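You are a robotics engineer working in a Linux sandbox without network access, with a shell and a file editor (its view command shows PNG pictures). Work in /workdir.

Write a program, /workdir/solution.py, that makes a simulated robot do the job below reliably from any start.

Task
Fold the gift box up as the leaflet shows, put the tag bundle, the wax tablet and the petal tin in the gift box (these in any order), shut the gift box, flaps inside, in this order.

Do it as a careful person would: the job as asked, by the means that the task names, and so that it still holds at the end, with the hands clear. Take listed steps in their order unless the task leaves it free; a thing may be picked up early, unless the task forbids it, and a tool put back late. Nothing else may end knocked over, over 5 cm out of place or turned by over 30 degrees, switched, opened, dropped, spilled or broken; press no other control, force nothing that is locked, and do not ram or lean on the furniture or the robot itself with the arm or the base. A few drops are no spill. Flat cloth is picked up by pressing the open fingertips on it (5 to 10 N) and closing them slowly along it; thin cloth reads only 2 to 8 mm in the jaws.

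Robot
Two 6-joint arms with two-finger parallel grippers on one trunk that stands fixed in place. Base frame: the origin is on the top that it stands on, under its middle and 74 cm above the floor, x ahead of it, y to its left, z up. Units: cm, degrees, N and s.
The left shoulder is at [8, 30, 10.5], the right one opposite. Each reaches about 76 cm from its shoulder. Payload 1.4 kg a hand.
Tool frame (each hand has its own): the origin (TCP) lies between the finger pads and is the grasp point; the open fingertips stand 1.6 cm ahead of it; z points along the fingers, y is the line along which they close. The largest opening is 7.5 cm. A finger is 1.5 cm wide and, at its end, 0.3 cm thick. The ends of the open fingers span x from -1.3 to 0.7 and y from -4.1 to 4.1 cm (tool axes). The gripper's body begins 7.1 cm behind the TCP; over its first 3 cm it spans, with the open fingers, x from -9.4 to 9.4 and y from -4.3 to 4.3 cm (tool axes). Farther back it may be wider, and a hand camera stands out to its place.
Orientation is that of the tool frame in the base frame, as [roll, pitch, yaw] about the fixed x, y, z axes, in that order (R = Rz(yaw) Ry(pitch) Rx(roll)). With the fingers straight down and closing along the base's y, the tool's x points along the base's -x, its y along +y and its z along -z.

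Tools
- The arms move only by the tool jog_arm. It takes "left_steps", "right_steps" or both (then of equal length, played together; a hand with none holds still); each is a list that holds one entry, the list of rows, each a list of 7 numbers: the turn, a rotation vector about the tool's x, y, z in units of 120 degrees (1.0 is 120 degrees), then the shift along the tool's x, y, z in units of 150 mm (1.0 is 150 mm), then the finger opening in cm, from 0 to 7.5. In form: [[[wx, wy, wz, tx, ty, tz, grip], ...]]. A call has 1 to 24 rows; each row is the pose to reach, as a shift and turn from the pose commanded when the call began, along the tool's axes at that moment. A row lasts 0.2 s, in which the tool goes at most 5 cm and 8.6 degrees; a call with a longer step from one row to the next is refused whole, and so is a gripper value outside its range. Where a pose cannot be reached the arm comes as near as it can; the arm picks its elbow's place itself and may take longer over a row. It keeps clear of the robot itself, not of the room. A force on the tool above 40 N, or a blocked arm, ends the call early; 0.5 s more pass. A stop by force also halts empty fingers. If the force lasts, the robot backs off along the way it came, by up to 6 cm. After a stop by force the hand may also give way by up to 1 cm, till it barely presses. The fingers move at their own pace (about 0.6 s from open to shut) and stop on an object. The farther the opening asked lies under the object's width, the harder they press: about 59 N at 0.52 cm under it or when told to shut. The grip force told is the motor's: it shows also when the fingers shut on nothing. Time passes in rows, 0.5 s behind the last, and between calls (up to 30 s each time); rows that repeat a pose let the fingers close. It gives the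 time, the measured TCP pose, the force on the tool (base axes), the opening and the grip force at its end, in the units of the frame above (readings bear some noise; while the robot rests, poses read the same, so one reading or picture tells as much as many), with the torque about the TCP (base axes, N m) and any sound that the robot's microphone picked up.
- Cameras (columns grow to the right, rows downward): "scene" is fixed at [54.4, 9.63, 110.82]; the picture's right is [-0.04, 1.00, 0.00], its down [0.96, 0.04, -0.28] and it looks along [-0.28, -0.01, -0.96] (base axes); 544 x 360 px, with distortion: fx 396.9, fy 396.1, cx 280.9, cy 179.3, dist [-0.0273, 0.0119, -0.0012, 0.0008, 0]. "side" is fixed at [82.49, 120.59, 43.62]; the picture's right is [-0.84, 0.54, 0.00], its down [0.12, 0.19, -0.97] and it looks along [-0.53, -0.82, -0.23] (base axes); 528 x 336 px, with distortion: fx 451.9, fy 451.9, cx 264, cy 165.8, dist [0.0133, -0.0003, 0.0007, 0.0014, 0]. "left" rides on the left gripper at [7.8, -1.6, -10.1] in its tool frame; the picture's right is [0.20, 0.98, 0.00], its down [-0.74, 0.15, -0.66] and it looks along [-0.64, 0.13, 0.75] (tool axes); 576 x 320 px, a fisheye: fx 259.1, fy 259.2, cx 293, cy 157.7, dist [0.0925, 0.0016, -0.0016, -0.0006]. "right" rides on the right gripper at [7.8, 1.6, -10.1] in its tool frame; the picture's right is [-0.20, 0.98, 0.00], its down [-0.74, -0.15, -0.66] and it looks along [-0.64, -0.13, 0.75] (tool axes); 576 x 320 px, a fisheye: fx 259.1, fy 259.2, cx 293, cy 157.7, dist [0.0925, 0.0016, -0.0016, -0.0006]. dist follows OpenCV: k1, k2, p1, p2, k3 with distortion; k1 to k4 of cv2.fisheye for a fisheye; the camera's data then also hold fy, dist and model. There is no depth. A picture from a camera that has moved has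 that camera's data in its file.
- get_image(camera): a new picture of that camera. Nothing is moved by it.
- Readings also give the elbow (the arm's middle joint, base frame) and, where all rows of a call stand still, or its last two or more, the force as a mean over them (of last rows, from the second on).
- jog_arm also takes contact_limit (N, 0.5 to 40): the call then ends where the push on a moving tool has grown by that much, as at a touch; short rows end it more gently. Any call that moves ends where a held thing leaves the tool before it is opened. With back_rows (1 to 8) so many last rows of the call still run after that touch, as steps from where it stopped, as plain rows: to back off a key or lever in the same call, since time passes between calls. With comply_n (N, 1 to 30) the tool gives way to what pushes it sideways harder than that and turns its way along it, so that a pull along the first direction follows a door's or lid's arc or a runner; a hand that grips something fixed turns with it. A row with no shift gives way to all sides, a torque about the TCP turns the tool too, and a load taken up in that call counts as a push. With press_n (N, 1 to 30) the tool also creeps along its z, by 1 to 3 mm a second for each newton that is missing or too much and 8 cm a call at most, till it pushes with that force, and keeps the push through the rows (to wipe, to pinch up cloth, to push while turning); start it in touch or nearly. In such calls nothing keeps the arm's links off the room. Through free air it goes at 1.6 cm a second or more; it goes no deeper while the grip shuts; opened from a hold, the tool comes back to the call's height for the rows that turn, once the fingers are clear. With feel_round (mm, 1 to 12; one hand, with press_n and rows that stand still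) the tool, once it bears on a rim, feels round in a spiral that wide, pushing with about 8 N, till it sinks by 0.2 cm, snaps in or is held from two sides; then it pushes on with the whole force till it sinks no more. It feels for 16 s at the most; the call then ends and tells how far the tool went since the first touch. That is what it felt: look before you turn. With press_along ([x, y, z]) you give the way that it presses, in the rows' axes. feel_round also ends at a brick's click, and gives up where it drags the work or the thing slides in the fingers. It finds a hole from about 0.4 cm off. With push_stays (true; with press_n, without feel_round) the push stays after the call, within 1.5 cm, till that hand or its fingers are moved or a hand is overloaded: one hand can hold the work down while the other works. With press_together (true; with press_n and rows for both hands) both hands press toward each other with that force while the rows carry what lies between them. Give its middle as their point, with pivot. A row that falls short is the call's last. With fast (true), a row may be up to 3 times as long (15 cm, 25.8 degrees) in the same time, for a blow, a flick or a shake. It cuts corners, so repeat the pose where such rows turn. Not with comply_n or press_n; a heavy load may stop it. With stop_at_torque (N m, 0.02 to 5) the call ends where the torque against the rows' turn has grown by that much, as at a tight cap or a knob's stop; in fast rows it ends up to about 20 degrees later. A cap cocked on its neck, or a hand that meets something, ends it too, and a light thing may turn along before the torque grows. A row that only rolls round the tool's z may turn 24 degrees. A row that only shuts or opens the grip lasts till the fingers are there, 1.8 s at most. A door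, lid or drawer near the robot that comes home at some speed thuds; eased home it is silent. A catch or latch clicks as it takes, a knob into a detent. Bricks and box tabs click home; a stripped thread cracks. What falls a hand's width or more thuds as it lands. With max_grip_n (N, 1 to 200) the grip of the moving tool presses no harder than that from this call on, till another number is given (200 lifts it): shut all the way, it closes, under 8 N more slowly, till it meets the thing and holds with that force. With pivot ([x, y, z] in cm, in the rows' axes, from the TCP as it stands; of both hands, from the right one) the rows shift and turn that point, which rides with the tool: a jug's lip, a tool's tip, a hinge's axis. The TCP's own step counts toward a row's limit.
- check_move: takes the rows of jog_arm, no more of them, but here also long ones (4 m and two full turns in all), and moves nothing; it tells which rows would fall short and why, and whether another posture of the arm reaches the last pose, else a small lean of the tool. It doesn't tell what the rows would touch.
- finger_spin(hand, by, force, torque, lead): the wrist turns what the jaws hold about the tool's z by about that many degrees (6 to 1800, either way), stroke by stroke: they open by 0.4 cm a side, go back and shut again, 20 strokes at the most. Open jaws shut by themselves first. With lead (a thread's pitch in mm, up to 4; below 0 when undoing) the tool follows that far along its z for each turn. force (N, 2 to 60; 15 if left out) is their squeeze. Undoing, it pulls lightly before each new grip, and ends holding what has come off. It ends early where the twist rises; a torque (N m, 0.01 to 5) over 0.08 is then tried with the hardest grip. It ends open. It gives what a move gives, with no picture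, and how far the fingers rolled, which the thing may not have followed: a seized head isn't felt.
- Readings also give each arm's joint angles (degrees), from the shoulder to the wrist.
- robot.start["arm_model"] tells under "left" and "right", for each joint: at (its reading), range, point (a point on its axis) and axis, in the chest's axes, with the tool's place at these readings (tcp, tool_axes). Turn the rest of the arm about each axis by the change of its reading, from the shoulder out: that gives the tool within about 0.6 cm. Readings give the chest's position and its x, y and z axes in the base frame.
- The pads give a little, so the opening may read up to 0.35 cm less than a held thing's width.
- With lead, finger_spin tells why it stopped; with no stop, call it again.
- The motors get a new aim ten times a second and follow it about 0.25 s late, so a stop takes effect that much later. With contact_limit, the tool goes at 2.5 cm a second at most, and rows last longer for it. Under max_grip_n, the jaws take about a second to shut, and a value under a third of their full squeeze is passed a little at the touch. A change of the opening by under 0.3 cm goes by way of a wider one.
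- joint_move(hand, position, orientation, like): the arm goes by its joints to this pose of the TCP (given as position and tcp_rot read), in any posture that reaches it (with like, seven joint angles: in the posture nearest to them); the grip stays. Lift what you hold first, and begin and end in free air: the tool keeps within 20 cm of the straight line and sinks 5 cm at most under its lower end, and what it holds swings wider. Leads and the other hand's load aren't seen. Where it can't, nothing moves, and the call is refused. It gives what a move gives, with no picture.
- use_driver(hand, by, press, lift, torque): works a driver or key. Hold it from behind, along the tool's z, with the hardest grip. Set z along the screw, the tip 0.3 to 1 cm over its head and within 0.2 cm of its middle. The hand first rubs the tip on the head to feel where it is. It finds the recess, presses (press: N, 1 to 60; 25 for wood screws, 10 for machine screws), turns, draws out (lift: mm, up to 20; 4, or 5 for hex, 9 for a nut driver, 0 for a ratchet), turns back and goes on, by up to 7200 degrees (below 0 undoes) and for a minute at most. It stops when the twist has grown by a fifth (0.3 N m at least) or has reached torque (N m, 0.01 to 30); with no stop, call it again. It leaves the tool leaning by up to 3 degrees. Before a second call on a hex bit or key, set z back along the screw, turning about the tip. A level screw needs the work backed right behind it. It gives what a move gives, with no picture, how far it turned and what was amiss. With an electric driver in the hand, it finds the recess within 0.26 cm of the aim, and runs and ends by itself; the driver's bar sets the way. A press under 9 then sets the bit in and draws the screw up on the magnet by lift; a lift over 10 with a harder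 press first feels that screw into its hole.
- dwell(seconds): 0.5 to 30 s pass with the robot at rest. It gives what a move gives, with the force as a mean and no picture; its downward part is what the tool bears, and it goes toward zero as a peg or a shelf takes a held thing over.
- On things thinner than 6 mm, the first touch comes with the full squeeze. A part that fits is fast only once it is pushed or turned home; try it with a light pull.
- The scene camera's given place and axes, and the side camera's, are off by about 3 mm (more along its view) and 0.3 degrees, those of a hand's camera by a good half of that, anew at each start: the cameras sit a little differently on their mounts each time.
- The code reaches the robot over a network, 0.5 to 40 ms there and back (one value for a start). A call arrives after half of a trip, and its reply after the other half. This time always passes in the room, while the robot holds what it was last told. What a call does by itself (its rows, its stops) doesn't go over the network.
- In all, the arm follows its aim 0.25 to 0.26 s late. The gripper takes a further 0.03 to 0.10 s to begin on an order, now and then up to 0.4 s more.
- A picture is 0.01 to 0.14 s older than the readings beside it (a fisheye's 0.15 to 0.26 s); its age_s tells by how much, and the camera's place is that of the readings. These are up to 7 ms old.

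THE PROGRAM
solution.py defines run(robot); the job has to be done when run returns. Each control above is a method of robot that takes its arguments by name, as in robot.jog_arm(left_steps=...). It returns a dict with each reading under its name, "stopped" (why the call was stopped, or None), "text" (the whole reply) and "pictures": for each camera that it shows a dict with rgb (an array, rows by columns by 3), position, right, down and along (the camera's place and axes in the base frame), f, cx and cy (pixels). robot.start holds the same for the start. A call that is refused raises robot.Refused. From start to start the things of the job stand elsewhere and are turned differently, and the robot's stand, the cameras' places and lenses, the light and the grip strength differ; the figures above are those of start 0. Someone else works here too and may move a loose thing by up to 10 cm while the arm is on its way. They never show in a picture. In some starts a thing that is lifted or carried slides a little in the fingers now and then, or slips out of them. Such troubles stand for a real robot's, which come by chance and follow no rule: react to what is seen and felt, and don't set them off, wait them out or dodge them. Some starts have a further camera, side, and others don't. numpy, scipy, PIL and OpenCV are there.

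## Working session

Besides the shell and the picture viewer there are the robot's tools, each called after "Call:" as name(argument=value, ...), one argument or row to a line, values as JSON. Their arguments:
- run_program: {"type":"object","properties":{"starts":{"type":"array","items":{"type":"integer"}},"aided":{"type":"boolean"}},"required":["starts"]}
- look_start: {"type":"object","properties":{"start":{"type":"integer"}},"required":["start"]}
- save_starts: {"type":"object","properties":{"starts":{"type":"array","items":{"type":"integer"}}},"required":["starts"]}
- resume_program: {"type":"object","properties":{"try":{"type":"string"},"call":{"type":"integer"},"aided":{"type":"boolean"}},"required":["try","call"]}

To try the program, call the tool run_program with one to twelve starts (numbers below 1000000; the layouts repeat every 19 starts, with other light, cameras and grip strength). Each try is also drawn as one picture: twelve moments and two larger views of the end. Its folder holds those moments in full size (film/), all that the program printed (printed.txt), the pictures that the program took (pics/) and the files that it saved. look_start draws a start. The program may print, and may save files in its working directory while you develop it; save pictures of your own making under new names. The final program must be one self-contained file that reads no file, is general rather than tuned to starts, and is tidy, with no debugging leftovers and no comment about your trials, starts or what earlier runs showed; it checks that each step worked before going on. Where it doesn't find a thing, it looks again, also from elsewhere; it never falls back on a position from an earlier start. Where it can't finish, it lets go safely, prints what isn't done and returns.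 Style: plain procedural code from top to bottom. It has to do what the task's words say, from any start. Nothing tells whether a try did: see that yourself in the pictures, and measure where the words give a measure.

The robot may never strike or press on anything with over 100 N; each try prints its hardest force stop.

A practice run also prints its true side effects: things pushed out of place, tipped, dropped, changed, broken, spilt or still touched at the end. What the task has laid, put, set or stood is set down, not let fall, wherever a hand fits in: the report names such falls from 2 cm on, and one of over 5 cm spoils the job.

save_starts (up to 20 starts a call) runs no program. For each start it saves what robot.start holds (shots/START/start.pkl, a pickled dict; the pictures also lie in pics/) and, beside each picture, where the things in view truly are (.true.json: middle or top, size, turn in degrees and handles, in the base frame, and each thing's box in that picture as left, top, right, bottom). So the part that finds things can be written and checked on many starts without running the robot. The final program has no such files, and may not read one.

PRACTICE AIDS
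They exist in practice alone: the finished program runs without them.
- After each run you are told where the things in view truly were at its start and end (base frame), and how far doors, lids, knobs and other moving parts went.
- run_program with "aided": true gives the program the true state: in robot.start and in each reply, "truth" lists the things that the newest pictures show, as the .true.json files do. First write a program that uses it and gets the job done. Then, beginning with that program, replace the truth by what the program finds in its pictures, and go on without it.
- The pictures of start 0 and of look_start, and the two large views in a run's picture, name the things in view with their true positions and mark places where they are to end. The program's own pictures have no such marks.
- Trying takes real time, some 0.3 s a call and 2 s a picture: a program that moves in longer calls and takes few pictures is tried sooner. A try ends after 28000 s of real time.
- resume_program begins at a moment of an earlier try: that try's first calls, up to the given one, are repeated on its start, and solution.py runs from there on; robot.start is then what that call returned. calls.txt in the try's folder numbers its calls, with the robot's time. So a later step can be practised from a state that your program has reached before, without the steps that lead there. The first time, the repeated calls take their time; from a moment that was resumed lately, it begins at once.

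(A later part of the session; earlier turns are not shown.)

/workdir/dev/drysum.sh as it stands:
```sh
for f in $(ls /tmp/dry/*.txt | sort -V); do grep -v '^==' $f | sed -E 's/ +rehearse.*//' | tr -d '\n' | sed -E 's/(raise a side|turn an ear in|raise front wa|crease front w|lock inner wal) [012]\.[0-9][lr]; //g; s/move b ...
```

```bash
cd /workdir; cat src/f_fold.py
```

```text
# ---------------------------------------------------------------- ways to fold
# Each of the ways_to_... yields alternatives: for the working hand and then the other, a list of (cost, path) options.

FRONT_WALL = ["inner", "top", "front", ("front ear", 1), ("front ear", -1)]


def at_box(R, place, grip=0.0, push=(0, 0, 0), step=2.0, point=TIP, **more):
    """A stop given in the box's frame."""
    return stop(WORLD["box"] @ placed(R, place, point), grip, WORLD["box"][:3, :3] @ push, step, **more)


def beside(point, shift, grip=None, **more):
    """A stop without push, shifted along the box's axes from another."""
    T = shifted(WORLD["box"][:3, :3] @ shift) @ point["pose"]
    return stop(T, point["grip"] if grip is None else grip, **more)


def nearest_first(place):
    """The hands in the order of their distance from a place."""
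    return sorted(HANDS, key=lambda hand: np.linalg.norm((place - ARM[hand]["points"][0])[:2]))


def across(s, lean, pitch=0.0):
    """The fingers down and closing along the box's x, the camera toward side s, leaning to that side and pitched forward."""
    return turn([0, 1, 0], pitch) @ facing(heading(-90 * s, 90 - lean), heading(90 * s))


def leanings(hand, place, dips=(75, 62, 50)):
    """Orientations in the box's frame round the one that comes naturally to a hand at that place."""
    away = np.asarray(place, float)[:2] - apply(inverse(WORLD["box"]), ARM[hand]["points"][0])[:2]
    azimuth = np.degrees(np.arctan2(away[1], away[0]))
    return [facing(heading(azimuth + swerve, dip), heading(azimuth + swerve, dip + 90)) @ turn(UP, roll)
            for dip in dips for swerve in (-80, -40, 0, 40, 80) for roll in (-110, -80, -45, 0, 45, 80, 110)]


def rest_stop(hand, swung=0, posture=(-15, 0, -5, 0, 0)):
    """Where a hand waits, raised and swung inward by so many degrees."""
    return stop(true_pose(hand, ARM[hand]["home"] + [swung, *posture]), ARM[hand]["grip"])


def resting(hand):
    return [(0, [rest_stop(hand)]), (0.4, [rest_stop(hand, -20)])]


def overhang(place):
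    """How far a place on the box lies beyond the table's edge."""
    return apply(inverse(WORLD["table"]) @ WORLD["box"], [*place, 0])[0]


def stands_safely():
    return max(map(overhang, PANELS["floor"][3])) < 3.5


def holding(hand, places, folds):
    """Options for pressing the card on the table with the shut fingertips while the box goes through folds."""
    flat = ["floor", "back", "lid"] if WORLD["folds"]["back"] < 10 else ["floor"]
    now, later = box_shape(touched=flat), swept(folds, flat)
    for place in places:
        if overhang(place) < -0.8:
            for R in leanings(hand, place):
                yield 0.0, [at_box(R, [*place, 7], shape=now), at_box(R, [*place, CARD + 0.1], step=1.0, shape=now),
                            at_box(R, [*place, CARD], push=-22 * UP, shape=later)]


def stages(*folds):
    """The box's folds in small steps through the given changes."""
    marks = list(itertools.accumulate(folds, lambda done, more: {**done, **more}, initial=WORLD["folds"]))[1:]
    steps = marks[:1]
    for a, b in zip(marks, marks[1:]):
        count = 1 + int(sum(abs(b[name] - a[name]) for name in b) / 21)
        steps += [{name: a[name] * (1 - t) + b[name] * t for name in b} for t in np.linspace(0, 1, count + 1)[1:]]
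    return steps


def on_the_way(goal, count):
    """Poses of the box from where it stands to a goal."""
    return [WORLD["box"] @ nudge(between(WORLD["box"], goal) * t) for t in np.linspace(0, 1, count + 1)]


def ways_to_drag(goal):
    """Both hands press on the flat blank and slide it; they go a little farther, since the fingertips creep on it."""
    options = {hand: [] for hand in HANDS}
    shape = box_shape(touched=[name for name, T in panel_poses(WORLD["folds"]).items() if T[2, 2] > 0.98])
    for hand, (x, y) in itertools.product(HANDS, ((-1, 7.5), (-4.5, 7.5), (-2, 3.5), (-15, 7.5))):
        place = [x, y * SIDE[hand], CARD]
        tips = [apply(box, place) for box in on_the_way(goal, 3)]
        tips[-1] += 0.05 * (tips[-1] - tips[0])
        push = 4 * unit(tips[-1] - tips[0]) - 10 * UP
        for R in leanings(hand, place, (85, 74, 62)):
            poses = [placed(WORLD["box"][:3, :3] @ R, tip, TIP) for tip in tips]
            path = [stop(poses[0], 0, step=1.0, shape=shape), stop(poses[0], 0, push * UP, rest=0)]
            path += [stop(T, 0, push, 0.7, insist=np.array([6, 6, 0])) for T in poses[1:] + 3 * poses[-1:]]
            path += [stop(poses[-1], 0, push * UP), stop(poses[-1], 0)]
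            cost = (7.5 - y - x) / 12 + 6 * (1 + R[2, 2]) + max(0, -R[2, 0])
            options[hand].append((cost, [beside(path[0], 5 * UP), *path, beside(path[-1], 5 * UP)]))
    yield options


def ways_to_raise_side(s):
    """A fingertip goes under the side where it overhangs the table, and bends it up and well over."""
    folds = stages({}, {("side", s): 140})
    arc = [(FLANK + 3.2 * heading(angle)[0], CARD / 2 + 3.2 * heading(angle)[1], inward, down, 0.5) for angle, inward, down in
           ((0, 0, -1), (30, 1, -2), (60, 2, -1.5), (90, 3, 0), (115, 3, 1.5), (135, 3, 4), (142, 5, 7), (110, 0, 0), (80, 0, 0))]
    way = [(15, 6, 0, 0, 2), (15, 1.6, 0, 0, 1.5), (15, -2.8, 0, 0, 1.5), (12.3, -2.8, 0, 0, 1), *arc, (11.5, 3.3, 0, 0, 1), (11.5, 7, 0, 0, 2)]
    for hand in (NEAR[s], NEAR[-s]) if overhang((3.0, 14 * s)) > 0 else ():
        options = []
        for swerve, dip in itertools.product((-40, -20, 0, 20, 40), (35, 45, 52)):
            R = facing(heading((swerve - 90) * s, dip), heading(180))
            path = [at_box(R, [4.4 + min(z, 0) * R[0, 2] / R[2, 2], y * s, z], 0, [0, -inward * s, -down], step) for y, z, inward, down, step in way]
            for point in path[4:9]:
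                point.update(insist=4)
            path[10].update(rest=1, wait=30)
            options.append((abs(swerve) / 40 + abs(dip - 45) / 25, path))
        yield {hand: options, OTHER[hand]: holding(OTHER[hand], [(-1, -4 * s), (-4, -4 * s)], folds)}


def twisting(name, marks, grips, seconds):
    """Options for gripping a panel and carrying it through the folds of `marks`, holding the last but one for some seconds.
    A grip is a cost, a place on the flat blank and the fingers' heading there."""
    folds, peak = stages(*marks), len(stages(*marks[:-1])) - 1
    poses = [WORLD["box"] @ panel_poses(each)[name] for each in folds]
    shapes = [box_shape(each, [name]) for each in folds]
    options, back, card = [], shifted([0, 0, -4.5]), (0.08, 0.6)
    now, shape = WORLD["box"] @ panel_poses(WORLD["folds"])[name], box_shape()
    for (cost, place, azimuth), flip in itertools.product(grips, (90, -90)):
        grip = placed(facing(heading(azimuth), heading(azimuth + flip)), [*place, CARD / 2], TIP)
        held = [stop(T @ grip, 0.0, step=1.0, shape=shape) for T, shape in zip(poses, shapes)]
        entry = placed(held[0]["pose"][:3, :3], apply(now @ grip, TIP), TIP)
        before = [stop(entry @ back, 4.0, shape=shape), stop(entry, 4.0, step=1.0, shape=shape, rest=1)]
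        after = [dict(held[-1], grip=2.0, rest=1), dict(held[-1], pose=held[-1]["pose"] @ back, grip=2.0)]
        held[0].update(rest=2, width=card)
        held[peak].update(rest=2, width=card, wait=seconds)
        held[-1].update(rest=0)
        options.append((cost, before + held + after))
    return options


def ways_to_turn_ear(name):
    """A hand grips the ear from above and turns it well past square; it may lean the side inward meanwhile."""
    s, end = name[1], 1 if name[0] == "front ear" else -1
    for lean, first, hand in itertools.product((0, 16), (0, 22), (NEAR[s], NEAR[-s])):
        marks = [{name: max(first, WORLD["folds"][name]), ("side", s): WORLD["folds"]["side", s] + lean}, {name: 140}, {name: 82}]
        grips = [((2 * lean + first + abs(slant)) / 100, (end * x, 11.2 * s), slant - 90 * s) for x in (8.5, 9.1) for slant in range(-45, 46, 15)]
        places = [(x, y * SIDE[hand]) for x, y in ((0, -5.5), (-3, -5.5), (-9, -5.5), (-15, -5.5), (-19, 0))]
        yield {hand: twisting(name, marks, grips, 15), OTHER[hand]: holding(OTHER[hand], places, stages(*marks))}


def ways_to_raise_front():
    """A finger slips under the overhanging front from the side and swings it upright."""
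    folds = stages({}, {"front": 92})
    for hand in nearest_first(WORLD["box"][:3, 3]) if overhang((FRONT, 0)) > 0 else ():
        s, options, knuckle = SIDE[hand], [], np.array([0, 0, -1.6])
        for swerve, dip in itertools.product((0, 15, -15, 30), (30, 40)):
            R = facing(heading((swerve - 90) * s, dip), heading(180))
            path = []
            for angle, y, force in ((-5, 13.5, 0), (-5, 8.75, 0), (0, 8.75, 0), (15, 8.75, 1), (30, 8.75, 2), (45, 8.75, 2), (60, 8.75, 2),
                                    (75, 8.75, 2), (86, 8.75, 2), (94, 8.75, 2), (60, 8.75, 0), (30, 8.75, 0), (30, 13.5, 0)):
                T = panel_poses({"front": angle})["front"]
                under = apply(T, [13.3, y * s, -np.interp(angle, [0, 45, 90], [1.7, 1.4, 0.6])])
                path.append(at_box(R, under, 0, force * T[:3, 2], 0.8 if path else 2, knuckle, **({"insist": 5} if force else {})))
            path[9].update(wait=10)
            above = at_box(R, [13.3, 13.5 * s, 8], point=knuckle)
            options.append((abs(swerve) / 60, [above, *path, above]))
        yield {hand: options, OTHER[hand]: holding(OTHER[hand], [(0.3, -4 * s), (-0.7, -4 * s)], folds)}


def ways_to_crease_top():
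    """A hand grips the inner wall from above and tips it over. It pushes inward and down, so that the lower of the two creases gives."""
    for total, front in ((85, 68), (80, 65), (75, 60)):
        marks = [{"front": 86, "top": 2, "inner": 2}, {"front": 92, "top": 40, "inner": 10},
                 {"front": front, "top": total - 10, "inner": 10}, {"front": 58, "top": total / 2, "inner": 3}]
        folds, count = stages(*marks), len(stages(*marks[:-1]))
        out = apply(panel_poses(WORLD["folds"])["inner"], [15.5, 0, 0])[0] - apply(panel_poses(folds[0])["inner"], [12.6, 0, 0])[0] - 1.3
        for hand in HANDS:
            s, options = SIDE[hand], []
            grips = [(abs(slant) / 100 + (85 - total) / 20, (12.6, y * s), 180 + slant * s) for slant in (-15, 0, 15, 30, 45) for y in (2, 5)]
            for cost, path in twisting("inner", marks, grips, 20):
                for point, fold in zip(path[2:], folds[:count]):
                    push = [np.interp(fold["front"], [75, 88], [0.5, 6]), 0, np.interp(fold["top"], [2, 30], [2, 6])]
                    point.update(push=-WORLD["box"][:3, :3] @ push, insist=2)
                entry = [beside(path[2], [out, 0, up], 6.0, step=1.0, shape=path[2]["shape"]) for up in (4.5, 0)]
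                options.append((cost, [*entry, stop(path[2]["pose"], 2.0, -3 * WORLD["box"][:3, 0], 1.0, rest=1), *path[2:]]))
            yield {hand: options, OTHER[hand]: holding(OTHER[hand], [(-3, -4 * s), (-1, -4 * s), (-2, -6 * s)], folds)}


def pressing_home(R, x, y, force, **more):
    """The shut fingertips press on the inner edge of the double front wall's top, which drives its tabs into their slots."""
    return [at_box(R, [x, y, z], 0, -down * UP, rest=1, **more) for z, down in ((6, 0), (4.6, 0), (4.5, force), (4.6, 0))]


def ways_to_roll_wall():
    """One fingertip draws the inner wall over and presses it down. A wall that has sprung open lies too flat for that:
    the hand is then pitched, so that its other fingertip first draws the front wall upright.
    The jaws close on both walls, and slide down them to push the tabs home.
    Unless these click, the jaws slide down again, then more firmly, and at last press on the wall's top."""
    folds, now = stages({}, {"front": 90, "top": 70}, {"top": 90, "inner": 90}), WORLD["folds"]
    shape, sprung = box_shape(touched=FRONT_WALL), now["top"] + now["inner"] > 80
    if sprung:
        x = apply(panel_poses(now)["front"], [10.55, 0, 0])[0] - 2.5
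        way = [(x, 10, 3.8, 0, 0), (x, 7, 3.8, 0, 0), (x, 4.6, 3.8, 0, 1), (x - 0.9, 4.6, 3.6, 2, 1),
               (3.2, 4.6, 3.4, 4, 0), (3.4, 4.3, 3.2, 3, 2), (3.4, 3.8, 3.2, 1, 8)]
    else:
        spots = [apply(panel_poses({**now, "front": front, "top": now["top"] + more})["inner"], [13.8, 0, 0])[::2]
                 for front, more in ((now["front"], 0), (62, 3), (80, 8), (90, 20))]
        way = [(spots[0][0] + 1.2, 10, 5, 0, 0), (*spots[0] + [1.2, 0.2], 5, 0, 0), (*spots[1], 5, 1, 0), (*spots[2], 5, 2, 0),
               (*spots[3], 5, 3, 2), (2.8, min(4.8, spots[3][1]), 4.6, 2, 6), (3.2, 3.7, 3.7, 0, 8)]
    way += [(3.3, 3.4, 3.4, 0, 8), (3.4, 2.8, 3.2, 0, 9), (3.7, 1.9, 2.8, 0, 9), (4.2, 1.4, 2.3, 0, 6), (4.7, 1.1, 1.7, 0, 3)]
    pinch = [(5.9, 1.2, 0.2, 0), (5.5, 1.2, 0.2, 0), (6.3, 1.2, 0.2, 0), (5.9, 1.2, 0.87, 0), (5.9, 0.7, 0.87, 12),
             (6.1, 0.5, 0.87, 18), (5.9, 0.6, 0.87, 0)]
    again = [(5.3, 1.1, 2.4, 0), (5.6, 1.1, 1.8, 0), *pinch, (5.9, 1, 1.5, 0), (5.9, 2.4, 1.5, -4), (5.9, 2.2, 0.78, 0), (5.9, 1.8, 0.78, 13),
             (5.9, 1.4, 0.78, 19), (6.1, 1.1, 0.78, 20), (5.7, 1.1, 0.78, 20), (5.9, 1.2, 0.78, 0)]
    for hand in nearest_first(WORLD["box"][:3, 3]):
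        s, options = SIDE[hand], []
        for lean, y in itertools.product((0, 12, 24, 36), (0, 2 * s)):
            R = across(s, lean)
            path = [at_box(across(s, lean, np.interp(z, [2.8, 4.6], [0, 20 * sprung])), [x, y, z], grip, [-back, 0, -down], 0.8,
                           TIP - R[0] * grip / 2, shape=shape) for x, z, grip, back, down in way]
            for k, point in enumerate(path[3:]):
                point.update(insist=np.array([1, 1, 6]) if k in (2, 3) else 6)
            path += [at_box(R, [x, y, z], grip, -down * UP, rest=1, width=(0.6, 2.2)) for x, z, grip, down in pinch]
            path += [at_box(R, [x, y, z], grip, -down * UP, rest=1, width=(0.6, 3), unless=2) for x, z, grip, down in again]
            path += [at_box(R, [5.9, y, 1.3], 3.0, rest=1, shape=shape), at_box(R, [5.9, y, 7], 3.0, rest=0)]
            options.append((lean / 100 + abs(y) / 10, path + pressing_home(R, 5.75, y, 18, unless=2) + [at_box(R, [5.9, y, 9], 3.0)]))
        yield {hand: options, OTHER[hand]: holding(OTHER[hand], [(-3, -2 * s), (-3, -5 * s), (-1.5, -5 * s)], folds)}


def handling(motions, squeeze):
    """Options for gripping the double front wall and taking the tray through a motion: a cost, and poses with a downward push."""
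    shape = box_shape(touched=FRONT_WALL)
    for (cost, motion), s, lean, y in itertools.product(motions, (1, -1), (0, 15, 30, 45), (0, 4)):
        grip = placed(across(s, lean), [5.9, y * s, 2.3], TIP)
        held = [stop(box @ grip, 0.3, -down * UP, 1.2) for box, down in motion]
        for point in (held[0], held[-1]):
            point.update(rest=2, width=(0.6, 1.5))
        before = [beside(held[0], 6 * UP, 3.0, shape=shape, lifts=True, squeeze=squeeze), beside(held[0], 0 * UP, 2.2, step=1.0, rest=1, shape=shape)]
        yield cost + lean / 100 + y / 10, before + held + [beside(held[-1], 0 * UP, 2.8, rest=2), beside(held[-1], 6 * UP, 2.8, step=1.2)]


def ways_to_carry(goal):
    boxes = on_the_way(goal, 4)
    motion = [(box, 0) for box in [boxes[0], *(shifted(0.4 * UP) @ box for box in boxes), goal]]
    for hand in nearest_first(apply(goal, [FRONT, 0, 0])):
        yield {hand: handling([(0, motion)], 25), OTHER[hand]: resting(OTHER[hand])}


def ways_to_raise_back():
    """The tray is tipped over on its back wall, which the table holds flat, and comes back far enough ahead for the rising lid to clear the mast."""
    motions, clear = [], np.clip(32 + inverse(WORLD["box"])[0, 3], 0, 3.5) * np.repeat([0, 1, 0], [6, 4, 1])
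    for top, ahead in itertools.product((90, 80, 70), (0, 3, 6)):
        angles = top * np.array([0, 0.15, 0.35, 0.55, 0.8, 1, 0.8, 0.55, 0.35, 0.15, 0])
        motion = [(WORLD["box"] @ shifted([x, 0, 0]) @ about([-FRONT, 0, CARD / 2], [0, -1, 0], angle), down)
                  for x, angle, down in zip(np.maximum(ahead * angles / 90, clear), angles, (0, 6, 10, 10, 10, 10, 1, 0, 0, 0, 0))]
        motions.append(((90 - top) / 12 + ahead / 10, motion))
    for hand in HANDS:
        options = list(handling(motions, 200))
        for _, path in options:
            path[7].update(rest=1, wait=30)
        yield {hand: options, OTHER[hand]: resting(OTHER[hand])}


def ways_to_press_home():
    """A firm press with the fingertips' width across the wall seats the tabs fully.
    Where the front overhangs the table, the other hand holds the floor down meanwhile."""
    shape, options = box_shape(touched=FRONT_WALL), []
    for roll, lean, y in itertools.product((90, -90), (0, 12, -12, 24, -24), (0, 2, -2)):
        R = across(1, lean) @ turn(UP, roll)
        above = at_box(R, [5.8, y, 8], shape=shape)
        options.append((abs(lean) / 50 + abs(y) / 10, [above, *pressing_home(R, 5.75, y, 28, shape=shape), above]))
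    for hand in nearest_first(apply(WORLD["box"], [FRONT, 0, 0])):
        places = list(itertools.product((-4.5, -3.7), (-5, -2, 2, 5)))
        yield {hand: options, OTHER[hand]: holding(OTHER[hand], places, [{}]) if overhang((FRONT, 0)) > -2 else resting(OTHER[hand])}


def floor_places(y):
    return [(3, y), (0.5, y), (-2.5, y)]


def ways_to_turn_wing(s):
    """A hand grips the wing from the flap's end and turns it as far as it goes."""
    name = ("wing", s)
    for hand in nearest_first(apply(WORLD["box"], [-18, 10 * s, 0])):
        options = []
        for first in (20, 32):
            marks = [{name: max(first, WORLD["folds"][name])}, {name: 143}, {name: 88}]
            options += twisting(name, marks, [(first / 100, (-18, 10.9 * s), -slant * s) for slant in (8, 15, 21, 26)], 30)
        yield {hand: options, OTHER[hand]: holding(OTHER[hand], floor_places(-3 * s), stages(*marks))}


def ways_to_turn_flap():
    """A hand grips the flap by its edge and turns it over while it lowers the lid."""
    back, lid = WORLD["folds"]["back"], WORLD["folds"]["lid"]
    for share, hand in itertools.product((0.75, 0.5, 0.25), nearest_first(apply(WORLD["box"], [-18, 0, 0]))):
        marks = [{"flap": max(20, WORLD["folds"]["flap"])}, {"flap": 126, "back": back * share, "lid": lid * share},
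                 {"flap": 72, "back": back * 0.9, "lid": lid}]
        grips = [(abs(slant) / 100 + abs(y) / 20 + 1.5 - 2 * share, (-23.2, y), slant) for slant in range(-45, 46, 15) for y in (-4, 0, 4)]
        yield {hand: twisting("flap", marks, grips, 8), OTHER[hand]: holding(OTHER[hand], floor_places(3) + floor_places(-3), stages(*marks))}


# Shutting, row by row. The hand on the lid: the back wall's and the lid's angle, its opening, its push ahead and down.
# The hand in front: its place ahead and up, its push back and down. Last, what is done at that stop.
PLOUGHING = [(50, 0, 0, 0.5, 0, 6.6, 2.7, 0.5, 0, {"rest": 0}),
             (65, 1, 0, 1, 1, 6.6, 2.7, 1, 0, {"insist": 2}),
             (78, 2, 0.8, 2, 1.5, 6.6, 2.7, 1.5, 0, {"insist": 2}),
             (90, 4, 1.6, 3, 2, 6.6, 2.7, 2.5, 0, {"insist": 3}),
             (90, 14, 2.4, 4.5, 2.5, 6.6, 2.7, 4, 0, {"insist": 4}),
             (90, 28, 3.2, 4.5, 3.5, 6.6, 2.7, 4, 0, {"insist": 5}),
             (90, 45, 4.2, 4.5, 4, 6.6, 2.7, 4, 0, {"insist": 5}),
             (90, 55, 5.5, 4.5, 4, 6.6, 2.7, 4, 0, {"insist": 5}),
             (90, 60, 6.8, 4, 4, 6.6, 2.7, 4, 0, {"insist": 5}),
             (90, 60, 6.8, 0.5, 4, 6.6, 2.7, 0, 0, {}),
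             (90, 60, 6.6, 0.5, 4, 9, 3.5, 0, 0, {}),
             (90, 60, 6.6, 0.5, 4, 9, 9, 0, 0, {"insist": 3})]
TUCKING = [(90, 60, 6.6, 0.5, 4, 8.5, 6.3, 0, 0, {"insist": 3}),
           (90, 60, 6.6, 0.5, 4, 6.6, 6.3, 0, 0, {"insist": 3}),
           (90, 60, 6.6, 1.5, 4, 5.4, 6.2, 3, 0, {"insist": 3}),
           (90, 62, 6.6, 3, 5, 4.4, 5.8, 5, 0, {"insist": 3}),
           (90, 68, 6.6, 3, 7, 4.5, 4.8, 5, 1, {"insist": 3}),
           (90, 76, 6.6, 3, 12, 4.6, 4.7, 5, 1, {"insist": 3}),
           (90, 84, 6.6, 3, 17, 4.8, 4.7, 4, 1, {"insist": 3}),
           (90, 88, 6.6, 3, 19, 5.0, 4.8, 3, 0, {"insist": 3}),
           (90, 88, 6.6, 3, 7, 5.0, 4.8, 3, 0, {}),
           (90, 88, 6.6, 0.5, 6, 7.5, 5.5, 0, 0, {}),
           (90, 88, 6.6, 0.5, 5, 9, 9, 0, 0, {"rest": 2})]
LIFTING = [(90, 56, 6.6, 0.5, 0, 9, 9, 0, 0, {"rest": 2})]
PRESSING = [(90, 92, 6.6, 0.5, 12, 9, 9, 0, 0, {"rest": 1, "wait": 30}),
            (90, 92, 6.6, 0, 0, 9, 9, 0, 0, {}),
            (84, 75, 7.5, 0, 0, 9, 9, 0, 0, {})]


def on_lid(stance, back, lid, along, off, grip=0.0, push=(0, 0, 0), **more):
    R = across(*stance, -np.interp(back + lid, [45, 80, 150, 180], [52, 33, 33, 13]))
    spot = apply(panel_poses({"back": back, "lid": lid})["lid"], [-10.55 - along, 0, -off])
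    return at_box(R, spot, grip, push, 0.8, TIP + [0, np.sign(R[0, 1]) * (grip / 2 + 0.15), 0], stance=stance, **more)


def lid_path(stance, rows, bent=0.0):
    """One fingertip ploughs the lid over till the other stands behind the back wall.
    A lid that is soft from being bent is pushed near its crease, so that the back wall rises first."""
    return [on_lid(stance, back, max(lid, min(60, bent + lid / 4)), np.interp(lid, [28, 60], [np.interp(bent, [8, 30], [6, 1.5]), 6]), 0,
                   grip, [ahead, 0, -down], **more) for back, lid, grip, ahead, down, *_, more in rows]


def in_front(stance, x, z, back=0.0, down=0.0):
    return at_box(across(*stance, 22), [x, 0, z], 0, [-back, 0, -down], 1.0, stance=stance)


def front_path(stance, rows):
    return [in_front(stance, *row[5:9]) for row in rows]


def ways_to_shut():
    """One hand brings the lid over, while the other backs the front wall, tucks the flap in and presses the lid home."""
    back, lid = WORLD["folds"]["back"], WORLD["folds"]["lid"]
    rows = [(max(back, first), *row) for first, *row in PLOUGHING] + TUCKING + PRESSING
    behind, ahead = [], []
    for stance in itertools.product((1, -1), (0, 15, 30)):
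        path = [on_lid(stance, back, lid, along, off) for along, off in ((13, 3.5), (12, 3.5), (11, 3.3), (8, 1.5))] + lid_path(stance, rows, lid)
        path[0].update(shape=box_shape())
        behind.append((stance[1] / 40, path))
        ahead.append((stance[1] / 40, [in_front(stance, x, z) for x, z in ((9, 8), (8, 2.7), (6.6, 2.7), (6.6, 2.7))] + front_path(stance, rows)))
    for hand in nearest_first(apply(WORLD["box"], [-18, 0, 0])) if stands_safely() else ():
        yield {hand: behind, OTHER[hand]: ahead}


def clear_heights(way, points):
    """How high a thing must be carried at each pose of a way to pass over the points near it."""
    beyond = np.maximum(0, cdist([T[:2, 3] for T in way], points[:, :2]) - 8.5)
    return (points[:, 2] + 1 - 0.7 * beyond).max(1)


def ways_to_put(name, goals):
    """A hand grips a thing across its width, carries it round its own base, no higher than it must, and sets it down at one of the goals."""
    start, (length, width, _), shape = WORLD["things"][name], THINGS[name], box_shape(touched=["floor"])
    for hand, ceiling in itertools.product(nearest_first(start[:3, 3]), (5.3, 15)):
        base, options = complex(*ARM[hand]["points"][0][:2]), []

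        def polar(T):
            away = complex(*T[:2, 3]) - base
            return np.array([abs(away), np.angle(away, deg=True), (yaw_of(T) - np.angle(away, deg=True)) % 360])

        for (cost, goal), flip, end, lean in itertools.product(goals, range(0, 360, 180 if length > width else 45), (0, 180), (0, 15, -12, 30, -24, 45)):
            first, last = start @ on_table(0, 0, flip), goal @ on_table(0, 0, end)
            way = [on_table(base.real, base.imag, swung) @ on_table(radius, 0, rolled) for radius, swung, rolled in np.linspace(polar(first), polar(last), 9)]
            heights = np.clip(clear_heights(way, shape[1]), 2.6, ceiling)
            above = [shifted(height * UP) @ T for T, height in zip(way, heights)]
            R = facing(heading(180, 90 - lean), heading(0))
            grip = placed(R, [0, 0, 0.4 + 0.6 * abs(R[2, 2]) + 0.8 * abs(R[2, 0])], [-0.25, 0, 1.0])
            tight, gripped = width - 1.2, {"rest": 2, "width": (width - 0.6, width + 0.4)}
            path = [stop(shifted(6 * UP) @ first @ grip, WIDE, handled=[name], lifts=True), stop(first @ grip, min(WIDE, width + 2.5), step=1.0, rest=1),
                    dict(stop(first @ grip, tight, **gripped), rest=7), *(stop(T @ grip, tight, load=T) for T in above),
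                    stop(shifted(0.8 * UP) @ last @ grip, tight, step=1.0), stop(last @ grip, tight, -2 * UP, 0.4, **gripped),
                    stop(last @ grip, width + 0.5, rest=2), stop(shifted(7 * UP) @ last @ grip, width + 0.5, step=1.0)]
            path[-5].update(gripped)
            cost += abs(lean) / 50 + np.abs(polar(first) - polar(last))[2] / 600 + max(0, heights.max() - 5.3) / 4
            options.append((cost, [dict(point, shape=shape) for point in path]))
        yield {hand: options, OTHER[hand]: resting(OTHER[hand])}


def ways_to_spread():
    """The fingers go down between the two oblong things and open, which pushes them apart."""
    shape, options = box_shape(touched=["floor"]), []
    for end, lean in itertools.product((0, 180), (0, 15, -12, 30, -24)):
        R = turn(UP, end) @ facing(heading(180, 90 - lean), heading(0))
        options.append((abs(lean) / 50, [at_box(R, [-0.4, -0.5, z], grip, step=1.0, rest=1, shape=shape, handled=OBLONG)
                                         for z, grip in ((7, 2), (1, 2), (1, 4.3), (1, 5.5), (1, 4.5), (7, 4.5))]))
    for hand in nearest_first(WORLD["box"][:3, 3]):
        yield {hand: options, OTHER[hand]: resting(OTHER[hand])}


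def ways_to_slide(name, goals):
    """The shut fingertips press lightly on a thing's middle, or else on its leading rim, and draw it along the table to one of the goals."""
    start, shape = WORLD["things"][name], box_shape()
    for hand in nearest_first(start[:3, 3]):
        options = []
        for (cost, goal), share, R in itertools.product(goals, (0, 1), leanings(hand, apply(inverse(WORLD["box"]), start[:3, 3]), (115, 100, 80, 60))):
            way = unit((goal - start)[:3, 3])
            rim = max(apply(start, filling(name)[:, :3] + 0.9 * UP), key=lambda spot: spot @ way - abs(np.cross(spot - start[:3, 3], way)[2]) / 2)
            touch = placed(WORLD["box"][:3, :3] @ R, share * rim + (1 - share) * apply(start, THINGS[name][2] * UP) - 0.4 * way, TIP)
            drawn = [stop(T @ inverse(start) @ touch, 0, 2.5 * way - 7 * UP, 0.7, load=T) for T in np.linspace(start, goal, 4)[1:]]
            path = [stop(touch, 0, step=1.0), stop(touch, 0, -7 * UP, rest=0), *drawn, dict(drawn[-1], push=-7 * UP, rest=1), stop(drawn[-1]["pose"], 0)]
            options.append((cost + share, [dict(point, shape=shape) for point in [beside(path[0], 5 * UP, handled=[name]), *path, beside(path[-1], 5 * UP)]]))
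        yield {hand: options, OTHER[hand]: resting(OTHER[hand])}
```

```bash
cd /workdir; cat src/d_plan.py src/e_track.py
```

```text
# ---------------------------------------------------------------- keeping clear

EASY, IMPOSSIBLE = 2.2, 10.0  # costs of plans
TABLE_DEPTH = 62
SWEEP = np.array([1, 1, 1, 0.7, 0.6, 0.4])  # how far a degree of each joint takes the hand, as against the first

# Balls (x, y, z, radius) that fill a finger (y from its pad outward) and the rest of a hand, in the tool's frame.
FINGER = np.array([[-0.1, 0.2, 1.1, 0.5], [-0.6, 0.3, -0.2, 0.8], [-0.5, 0.5, -1.8, 1.0], [-2.2, 0.5, -1.9, 1.0],
                   [-0.8, 1.0, -4.2, 1.4], [-3.6, 0.9, -3.8, 1.3], [-6.0, 0.7, -5.1, 1.3], [-8.5, 0.5, -5.9, 1.2],
                   [-1.0, 0.6, -6.3, 1.6]])
PALM = np.array([[-0.6, -3, -8, 1.5], [-0.6, 3, -8, 1.5], [-0.6, 0, -8, 1.5], [-8, -3, -8, 1.5], [-8, 3, -8, 1.5],
                 [-8, 0, -8.3, 1.8], [-4.4, -3, -8, 1.5], [-4.4, 3, -8, 1.5], [-4.4, 0, -10.5, 3], [-4.4, 0, -13.5, 3],
                 [-4.4, 0, -16.7, 3.6], [1, 0, -11.3, 0.9], [3.2, 0, -11.3, 1.1], [5.5, 0, -11.3, 1.3]])
MAST = np.array([[0, 0, 1.5, 4.7], [0, 0, 6, 3.2]] + [[-0.243 * z, 0, 8 + z, 1.5] for z in range(2, 50, 3)])
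# Balls that fill the shoulder, upper arm, forearm and wrist in the square posture, from the arm's foot.
LINKS = [np.array([[x, 0, z, radius] for x, z, radius in balls]) for balls in (
    [(2, 10, 4.2)], [(2, z, 3.5) for z in (16, 21, 26, 31)],
    [(2, 37, 4.5), (3, 42.5, 5.4), (7, 43, 4), (11, 43, 3.5), (15, 43, 3.5), (19, 43, 3.5), (23, 43, 4), (26.5, 43, 4.3)],
    [(30.5, 38, 3.6), (30.5, 35.5, 3.3), (33.8, 35.5, 3.7)])]


def carried(T, balls):
    centres = apply(T, balls[..., :3])
    return np.concatenate([centres, np.broadcast_to(balls[..., 3:], centres.shape[:-1] + (1,))], -1)


def hand_balls(hand, grip):
    """The fingers' balls, from the tips back and in pairs, then the rest of the hand's."""
    fingers = np.stack([FINGER, FINGER * [1, -1, 1, 1]], 1).reshape(-1, 4)
    shut = np.vstack([fingers, PALM, [8.25, -1.9 * SIDE[hand], -10.8, 1.7]])
    outward = np.zeros_like(shut)
    outward[:len(fingers), 1] = np.sign(fingers[:, 1]) / 2
    return shut + np.multiply.outer(grip, outward)


def arm_balls(hand, q, grip, truly=True):
    """Balls that fill the hand and then the arm, where they truly are or where the motors think they are."""
    links, foot = link_motions(hand, q + truly * unseen(hand, q)), np.r_[ARM[hand]["points"][0, :2], 0, 0]
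    balls = np.concatenate([carried(links[-1] @ ARM[hand]["tool"], hand_balls(hand, grip))]
                           + [carried(T, own + foot) for T, own in zip(links, LINKS)], -2)
    return balls + truly * np.r_[ARM[hand]["shift"], 0]


HAND = 2 * len(FINGER) + len(PALM) + 1
# How much larger each of an arm's balls is taken to be when the robot keeps clear of itself.
SHYNESS = np.repeat([0, 0.7, 0, -0.5, 0.8, -0.7, -0.9, -0.5, -1.5, -0.4], [12, 6, 10, 4, 1, 1, 4, 5, 5, 1])


def gap(a, b):
    """The least distance between two sets of balls."""
    a, b = np.reshape(a, (-1, 4)), np.reshape(b, (-1, 4))
    return (cdist(a[:, :3], b[:, :3]) - a[:, 3:] - b[:, 3]).min(initial=99.0)


def plates():
    """Balls that fill the arms' feet and the plates that they stand on."""
    return [[*(ARM[hand]["points"][0][:2] + [0, y]), 3, 3.1] for hand in HANDS for y in np.linspace(-7.3, 7.3, 5)]


def self_gap(hand, q, grip):
    """The least gap between an arm and the rest of the robot."""
    balls = arm_balls(hand, np.atleast_2d(q), grip, False)
    balls[..., 3] += SHYNESS
    own = np.linalg.norm(balls[:, :HAND, None, :3] - balls[:, None, HAND:HAND + 10, :3], axis=3)
    return min(gap(balls, MAST), gap(balls[:, :HAND], plates()), (own - balls[:, :HAND, None, 3] - balls[:, None, HAND:HAND + 10, 3]).min())


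def box_points(box, folds):
    """Points all over the card, panel by panel."""
    poses = panel_poses(folds)
    return {name: apply(box @ poses[name], GRIDS[name]) for name in PANELS}


def box_shape(changes=None, touched=(), box=None):
    """The box, with some folds changed, as an obstacle: all of it for a hand, less the touched panels for its fingers."""
    points = box_points(WORLD["box"] if box is None else box, {**WORLD["folds"], **(changes or {})})
    untouched = [points[name] for name in points if name not in touched]
    return cKDTree(np.vstack(list(points.values()))), np.vstack(untouched + [-99 * UP])


def swept(folds, touched=()):
    """The shape that the box sweeps on its way through folds."""
    shapes = [box_shape(each, touched) for each in folds]
    return cKDTree(np.unique(np.vstack([tree.data for tree, _ in shapes]), axis=0)), np.unique(np.vstack([rest for _, rest in shapes]), axis=0)


def finger_gap(T, grip, points):
    x, y, z = apply(inverse(T), points).T
    y = np.abs(y) - grip / 2
    thickness = np.minimum(0.76 - 0.29 * z, 2.2)
    slope = 0.75 * (z - np.interp(x, [-9.4, -6, -4, -2, -0.7, 0.7], [-5, -3.9, -2.4, 0, 1.6, 3.4]))
    return np.max([-y, y - thickness, x - 0.6, -9.4 - x, z - 1.6, -7.1 - z, slope], axis=0).min()


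def filling(name):
    """Balls that fill a thing, in its own frame."""
    length, width, height = THINGS[name]
    spots = [(x, y) for x in np.linspace(-1, 1, 5) * (length / 2 - 0.9) for y in np.linspace(-1, 1, 3) * (width / 2 - 0.9)]
    return np.array([[x, y, height - 0.9, 1.0] for x, y in spots if length > width or np.hypot(x, y) < width / 2 - 0.6])


def box_gap(shape, balls):
    return min(9, (shape[0].query(balls[:, :3], distance_upper_bound=9)[0] - balls[:, 3]).min())


def margins(hand, path, qs):
    """How much room a path leaves to each kind of obstacle, in units of what is just comfortable; the quick checks come first."""
    grip, handled = np.array([point["grip"] for point in path]), path[0].get("handled", [])
    yield "joints", min(room(hand, qs).min() - 2, 100 - np.abs(np.diff(qs, axis=0)).max(initial=0)) / 8
    yield "stuck", cdist(qs * SWEEP, ARM[hand]["stuck"] * SWEEP).min(initial=99) / 6 - 1
    balls = arm_balls(hand, qs, grip)
    ahead, aside, height = np.moveaxis(apply(inverse(WORLD["table"]), balls[..., :3]), -1, 0)
    yield "table", (np.maximum(ahead, height) - balls[..., 3])[:, 4:HAND].min() / 0.7
    behind, right, left = WORLD["bounds"]
    yield "walls", (np.min([ahead + height / 2 - behind, ahead + TABLE_DEPTH, aside - right, left - aside], axis=0) - balls[..., 3]).min()
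    told = qs + lag_for(hand, qs, [point["push"] for point in path])
    yield "lag", min(room(hand, told).min() / 2, 1 + (MOST_LAG - np.abs((told - qs)[:, 1:4].sum(1)).max()) / 2)
    yield "itself", (self_gap(hand, told, np.maximum(grip, np.r_[0, grip[:-1]])) - 1.3) / 1.5
    others = np.vstack([plates()[2::5], *(carried(T, filling(name)) for name, T in WORLD["things"].items() if name not in handled)])
    yield "things", gap(balls[:, :HAND], others) / 0.8
    shaped = [(point, own[len(FINGER) * 2:]) for point, own in zip(path, balls) if "shape" in point]
    yield "palm", min([box_gap(point["shape"], own) for point, own in shaped] + [9])
    yield "fingers", min([finger_gap(point["pose"], point["grip"], point["shape"][1]) for point, _ in shaped] + [9]) / 0.4
    loads = [(point["shape"], carried(point["load"], filling(handled[0]))) for point in path if "load" in point]
    yield "load", min([min(box_gap(shape, load), gap(load, [*MAST, *others]) / 4) for shape, load in loads] + [9]) / 0.3


def strain(margin):
    return np.exp(-max(margin, -3)) + (np.exp(-10 * margin) if margin > 0 else IMPOSSIBLE + 2)


def path_joints(hand, path):
    return joints_for(hand, np.array([point["pose"] for point in path]))


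def is_near(T, point):
    D = T - point["pose"]
    return np.linalg.norm(D[:3, 3]) < 2.5 and np.linalg.norm(D[:3, :3]) < 0.25


def shortlist(hand, options, count):
    """The best few of the possible (cost, path) options, with what they cost once their lack of room is counted.
    One like a try that has failed counts as dearer."""
    best, failed = [], [WORLD["box"] @ T for T in ARM[hand]["failed"]]
    options = [(cost + sum(0.5 for T in failed if len(path) > 1 and is_near(T, path[0])), path) for cost, path in options]
    for cost, path in sorted(options, key=lambda option: option[0]):
        limit = best[-1][0] if len(best) == count else IMPOSSIBLE
        if cost > limit:
            break
        for _, margin in margins(hand, path, path_joints(hand, path)):
            cost += strain(margin)
            if cost > limit:
                break
        else:
            best = sorted(best + [(cost, path)], key=lambda option: option[0])[:count]
    return best


def both_ways(hand, path):
    """An arm's balls at each stop of a path: where they truly are, and where the motors are told to be."""
    qs, grip = path_joints(hand, path), np.array([point["grip"] for point in path])
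    return np.array([arm_balls(hand, qs, grip), arm_balls(hand, qs + lag_for(hand, qs, [point["push"] for point in path]), grip, False)])


def arms_gap(first, second):
    """The least gap between two arms; paths of the same length are run side by side."""
    if first.shape == second.shape:
        return min(gap(a, b) for a, b in zip(np.concatenate(first), np.concatenate(second)))
    return min(gap(a, b) for a, b in zip(first, second))


def choose(options):
    """The pair of paths, one of each hand's options, that leaves most room, and its cost."""
    lists, best = [], (np.inf, None)
    for hand, count in zip(options, (24, 150)):
        lists.append([(cost, path, both_ways(hand, path)) for cost, path in shortlist(hand, options[hand], count)])
        if not lists[-1]:
            return best
    for first, second in sorted(itertools.product(*lists), key=lambda pair: pair[0][0] + pair[1][0]):
        if first[0] + second[0] > best[0] - 0.1:
            break
        cost = first[0] + second[0] + strain((arms_gap(first[2], second[2]) - 1) / 2)
        if cost < best[0]:
            best = (cost, dict(zip(options, (first[1], second[1]))))
    return best


def cheapest(plans):
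    """The first easy one of the (cost, plan) pairs, or else the best."""
    best = (np.inf, None)
    for count, plan in enumerate(plans):
        best = min(best, plan, key=lambda option: option[0])
        if best[0] < min(EASY + 0.15 * count, IMPOSSIBLE):
            break
    return best


def detours(first, last, is_free):
    """Ways between two postures: free ways are grown from both, and each new one is joined to the nearest from the other end."""
    chance, trees = np.random.default_rng(0), {1: [[first]], -1: [[last]]}

    def nearest(end, q):
        return min(trees[end], key=lambda way: np.linalg.norm((way[-1] - q) * SWEEP) + 5 * len(way))

    for end in 500 * [1, -1]:
        q = first + (last - first) * chance.random() + chance.normal([0, -8, -5, 0, 0, 0], [15, 15, 20, 20, 15, 25])
        way = nearest(end, q)
        q += (way[-1] - q) * chance.uniform(0, 0.8)
        if is_free([way[-1], q]):
            trees[end].append(way + [q])
            yield (way + [q] + nearest(-end, q)[::-1])[::end]


def postures_along(way):
    return np.vstack([np.linspace(a, b, 2 + int(np.abs((b - a) * SWEEP).max() / 4)) for a, b in zip(way, way[1:])])


def reach(hand, goal, limit=IMPOSSIBLE):
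    """Swing a hand through free air to a stop, by the shortest way found that keeps clear, if that costs less than the limit.
    An arm that is held up goes back, and keeps away from that posture from then on."""
    first, last, grip = ARM[hand]["aim"], joints_for(hand, goal["pose"]), max(goal["grip"], ARM[hand]["grip"])
    if np.abs(first - last).max() < 0.5 and goal["grip"] == ARM[hand]["grip"]:
        return True
    other, shape = both_ways(OTHER[hand], [here(OTHER[hand])]), box_shape()

    def leeway(qs):
        path = [stop(T, grip, shape=shape) for T in true_pose(hand, qs)]
        for name, margin in margins(hand, path, qs):
            yield margin / {"joints": 1, "stuck": 1, "walls": 1, "fingers": 4}.get(name, 2)
        yield (arms_gap(both_ways(hand, path), other) - 1) / 2

    def cost_of(way, most=IMPOSSIBLE):
        qs = postures_along(way)
        cost = len(qs) / 80
        for margin, allowance in zip(leeway(qs), allowances):
            cost += strain(margin + allowance)
            if cost > most:
                break
        return cost

    allowances = [max(0, 0.1 - min(ends)) for ends in zip(leeway(first[None]), leeway(last[None]))]
    raised = [[joints_for(hand, shifted(height * UP) @ true_pose(hand, q)) for q in (first, last)] for height in (5, 10, 16)]
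    ways = [[first, last]] + [[first, *way, last] for a, b in raised for way in ([a], [b], [a, b], [a, ARM[hand]["home"], b])]
    best = (np.inf, None)
    for count, way in enumerate(itertools.chain(ways, detours(first, last, lambda way: cost_of(way) < 5))):
        best = min(best, (cost_of(way, best[0]), way), key=lambda option: option[0])
        if best[0] < min(1.5 + count / 16, IMPOSSIBLE):
            break
    if best[0] > 4: print("   reach", hand, "%.1f" % best[0])  # DEV
    if best[0] > limit:
        return False
    if not swing(hand, best[1][1:], goal["grip"]):
        qs, q = postures_along(best[1]), read_joints(hand)
        ARM[hand]["stuck"] = np.vstack([ARM[hand]["stuck"], q])
        swing(hand, qs[max(0, cdist([q], qs).argmin() - 1)::-1], goal["grip"])
        return False
    miss = between(chain(hand, last)[0], read_pose(hand))
    if np.linalg.norm(miss[:3]) > 0.8 or np.linalg.norm(miss[3:]) > 2:
        print("   resync", hand, miss)  # DEV
        ARM[hand]["told"] = ARM[hand]["told"] @ nudge(miss)
        return follow({hand: [goal]}, rest=1)
    return True


# ---------------------------------------------------------------- keeping track of the box

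FOLDS = list(PANELS)[1:]


def fit_box(pictures, prior, spread, reaches):
    """Fit the box's pose and folds to the pictures."""
    def adopt(x):
        WORLD.update(box=on_table(*x[:3]), folds=dict(zip(FOLDS, x[3:].tolist())))

    fit_outline(pictures, adopt, box_values(), prior, spread, 0.5, reaches)


def box_values():
    return np.r_[WORLD["box"][:2, 3], yaw_of(WORLD["box"]), [WORLD["folds"][name] for name in FOLDS]]


def scan_folds(pictures, loose, guesses):
    """Find the angles of the loose folds that the pictures bear out best: from the guesses and the best of a coarse grid,
    each fold is tried at all its angles, alone and with the one before it making up for it."""
    def merit(angles):
        WORLD["folds"] = {**WORLD["folds"], **dict(zip(loose, angles))}
        seen = [(agreement(picture)[0] @ [1, -0.4], overlap(picture)) for picture in pictures]
        return np.vdot(seen, [(1, 0.02) if picture["camera"] in HANDS else (2, 0.15) for picture in pictures]) - np.abs(angles - guesses[0]).sum() / 8

    moves = dict(zip(loose, np.eye(len(loose))))
    moves = [moves[name] - moves[PANELS[name][0]] for name in loose if PANELS[name][0] in loose] + list(moves.values())
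    grid = [np.r_[pair, guesses[1][2:]] for pair in itertools.product(range(0, 101, 6), repeat=2) if 1 < len(loose) < 6]
    ends = []
    for best in guesses[:len(loose)] + sorted(grid, key=merit)[-2:]:
        for move in moves[::-1]:
            tries = [best + change * move for change in range(-120, 121, 3)]
            best = max([best] + [angles for angles in tries if np.abs((angles - 49) * move).max() < 63], key=merit)
        ends.append(best)
    merit(max(ends, key=merit))


def outline_share(pictures):
    """The share of the box's outline that is seen where it should be."""
    seen, expected = sum(agreement(picture)[1] * (1 if picture["camera"] in HANDS else 3) for picture in pictures)
    return seen / max(expected, 150)


def track_box(pictures, loose, other):
    """Find the box near where it is expected, with its loose folds at any angle. Gives the share of its outline that is seen."""
    prior, guesses = box_values(), [np.array([folds[name] for name in loose], float) for folds in (WORLD["folds"], other)]
    spread = np.r_[0.5, 0.5, 2, [30 if name in loose else 0.7 + 1.8 * (WORLD["folds"][name] > 8) for name in FOLDS]]
    for picture in pictures:
        place_camera(picture)
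    fit_box(pictures, prior, spread, (24, 16, 10, 6))
    if loose:
        scan_folds(pictures, loose, guesses)
    fit_box(pictures, prior, spread, (10, 7, 5, 3, 3))
    return outline_share(pictures)


# ---------------------------------------------------------------- finding the things

def oval(x, y, a, b):
    return [x, y] + turn(UP, np.arange(0, 360, 15))[:, :2, 0] * [a, b]


# What the things look like from above: patches of colour, the whole top first.
LOOKS = {"tag bundle": [((215, 200, 172), mirrored([(4, 2.4), (-4, 2.4)])), ((130, 52, 70), mirrored([(-1.85, 2.4), (-2.8, 2.4)])),
                        ((100, 55, 125), oval(1.85, 0.05, 1.15, 1.1)), ((190, 140, 55), oval(1.85, 0.05, 0.45, 0.45)),
                        ((70, 80, 40), oval(0.3, 0.55, 0.5, 0.25))],
         "wax tablet": [((220, 172, 68), mirrored([(3.1, 1.9), (-3.1, 1.9)])), ((65, 80, 30), mirrored([(2.4, 0), (-1.6, 0.8), (-2.6, 0.5)]))],
         "petal tin": [((215, 212, 205), oval(0, 0, 2.3, 2.3)), ((240, 230, 210), oval(0, 0, 1.9, 1.9)), ((200, 60, 80), oval(0.7, 0, 0.85, 0.85)),
                       ((175, 160, 145), oval(-0.75, 0, 0.2, 1.4))]}
TABLE_COLOUR, CARD_COLOUR = (185, 170, 142), (45, 85, 55)


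def tints(rgb):
    """Two tints and the fine detail of an image, none of which changes much with the light."""
    red, green, blue = np.moveaxis(np.log(cv2.GaussianBlur(rgb, (0, 0), 1.3) + 8), 2, 0)
    fine, coarse = (cv2.GaussianBlur(np.log(rgb.sum(2) + 24), (0, 0), size) for size in (0.8, 2.5))
    return np.dstack([red - green, blue - green, 0.1 * np.tanh((fine - coarse) / 0.08)])


def likeness(name, ground, yaw):
    """A thing from above at four pixels a cm, and a mask of it with a little of the ground."""
    image, mask = np.full((176, 176, 3), ground, np.float32), np.zeros((176, 176), np.float32)
    for colour, outline in LOOKS[name]:
        corners = [np.int32(np.round(16 * np.array(outline) @ turn(UP, -yaw)[:2, :2] + 87.5))]
        cv2.fillPoly(image, corners, colour)
        cv2.polylines(cv2.fillPoly(mask, corners, 1), corners, True, 1, 20)
    image, mask = (cv2.resize(each, (44, 44), interpolation=cv2.INTER_AREA) for each in (image, mask))
    return tints(image), np.uint8(mask > 0.5)


def match_thing(picture, name, middle, radius):
    """The best match for a thing's top near a place, on the table and not on another thing: its score, up to 1, and the thing's pose."""
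    frame, grid = shifted([*middle, THINGS[name][2]]), np.arange(-radius - 5.375, radius + 5.4, 0.25)
    above = tints(from_above(picture, picture["smooth"], frame, grid, grid))
    above += np.random.default_rng(0).normal(0, 0.02, above.shape)
    places = middle + np.stack(np.meshgrid(grid[:-43], grid[:-43]), -1) + 5.375
    allowed = np.abs((places - WORLD["table"][:2, 3]) @ WORLD["table"][:2, 0] + 21) < 25
    for other in set(WORLD["things"]) - {name}:
        allowed &= np.linalg.norm(places - WORLD["things"][other][:2, 3], axis=2) > 3.5

    def match(ground, yaw):
        image, mask = likeness(name, ground, yaw)
        scores = np.where(allowed, cv2.matchTemplate(above, image, cv2.TM_CCOEFF_NORMED, mask=mask), 0)
        return scores.max(), ground, yaw, *places.reshape(-1, 2)[scores.argmax()]

    _, ground, yaw, *_ = max(match(ground, yaw) for ground in (TABLE_COLOUR, CARD_COLOUR) for yaw in range(0, 360, 15))
    score, _, yaw, x, y = max(match(ground, yaw + change) for change in range(-10, 11, 2))
    return score, on_table(x, y, yaw)


def find_thing(pictures, name, radius):
    """Note where a thing is, if one of the pictures shows it within so many cm of where it should be."""
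    middle, best = WORLD["things"].get(name, shifted([15, 0, 0]))[:2, 3], (0.6, None)
    for picture in pictures:
        if best[0] < 0.75:
            best = max(best, match_thing(picture, name, middle, radius), key=lambda match: match[0])
    if best[1] is not None:
        WORLD["things"] = {**WORLD["things"], name: best[1]}
    return best[1] is not None


# ---------------------------------------------------------------- taking stock

# The folds that a locked front wall holds fast.
LOCKED = {"front": 89, "top": 87, "inner": 92, ("side", 1): 89, ("side", -1): 89, ("front ear", 1): 90, ("front ear", -1): 90}


def is_tray():
    """Only a locked front wall stays upright."""
    return WORLD["folds"]["front"] > 74


def is_inside(name):
    x, y, _ = apply(inverse(WORLD["box"]), WORLD["things"][name][:3, 3])
    return abs(x) < FRONT and abs(y) < FLANK


def move_box(box):
    """Note that the box, and what is in it, now stands there."""
    change = box @ inverse(WORLD["box"])
    WORLD["things"] = {name: change @ T if is_inside(name) else T for name, T in WORLD["things"].items()}
    WORLD["box"] = box


def find_box(pictures, loose, other):
    """Find the box as it is expected; failing that, elsewhere, then with the other folds, then folded anyhow."""
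    box, folds, bent = WORLD["box"], WORLD["folds"], [name for name in loose if name in FOLDS]
    best = (0.66, box, folds)
    for turns, start, names, enough in (((-40, -20, 0, 20, 40) * ("box" in loose), folds, bent, 0.85), (range(-80, 81, 20), folds, bent, 0.8),
                                        (range(-80, 81, 20), other, bent, 0.7), (range(-80, 81, 20), other, FOLDS, 0.7)):
        WORLD.update(box=box, folds=start)
        if turns:
            search_box(pictures, turns)
        share = track_box(pictures, names, other)
        if share < 0.85: print("   share", "%.2f" % share)  # DEV
        if share > best[0] + 0.04:
            best = (share, WORLD["box"], WORLD["folds"])
        if best[0] > enough:
            break
    if best[1] is not WORLD["box"]:
        WORLD.update(box=best[1], folds=best[2])
        track_box(pictures, [], other)
    WORLD.update(box=box, folds=best[2])
    move_box(best[1])
    if is_tray():
        WORLD["folds"] = {**WORLD["folds"], **LOCKED}
    return best[0] > 0.7


def observe(pictures, loose, other):
    """Update the box and the things from pictures, the scene's last. `loose` names what may have changed,
    and `other` the folds that the box may have instead of the expected ones. False if any of it isn't made out."""
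    expected = dict(WORLD)  # DEV
    seen = find_box(pictures, loose, other)
    found = [name for name in THINGS if (name in loose or not is_inside(name)) and find_thing(pictures[(name in loose) - 1:], name, 13)]
    seen = all([name in found or find_thing(pictures[::-1], name, 65) for name in loose if name in THINGS]) and seen
    checked(pictures, loose, expected, other, seen)  # DEV
    return seen
```

```bash
cd /workdir; sleep 540; sh dev/drysum.sh | grep -c DONE
```

```text
11
```

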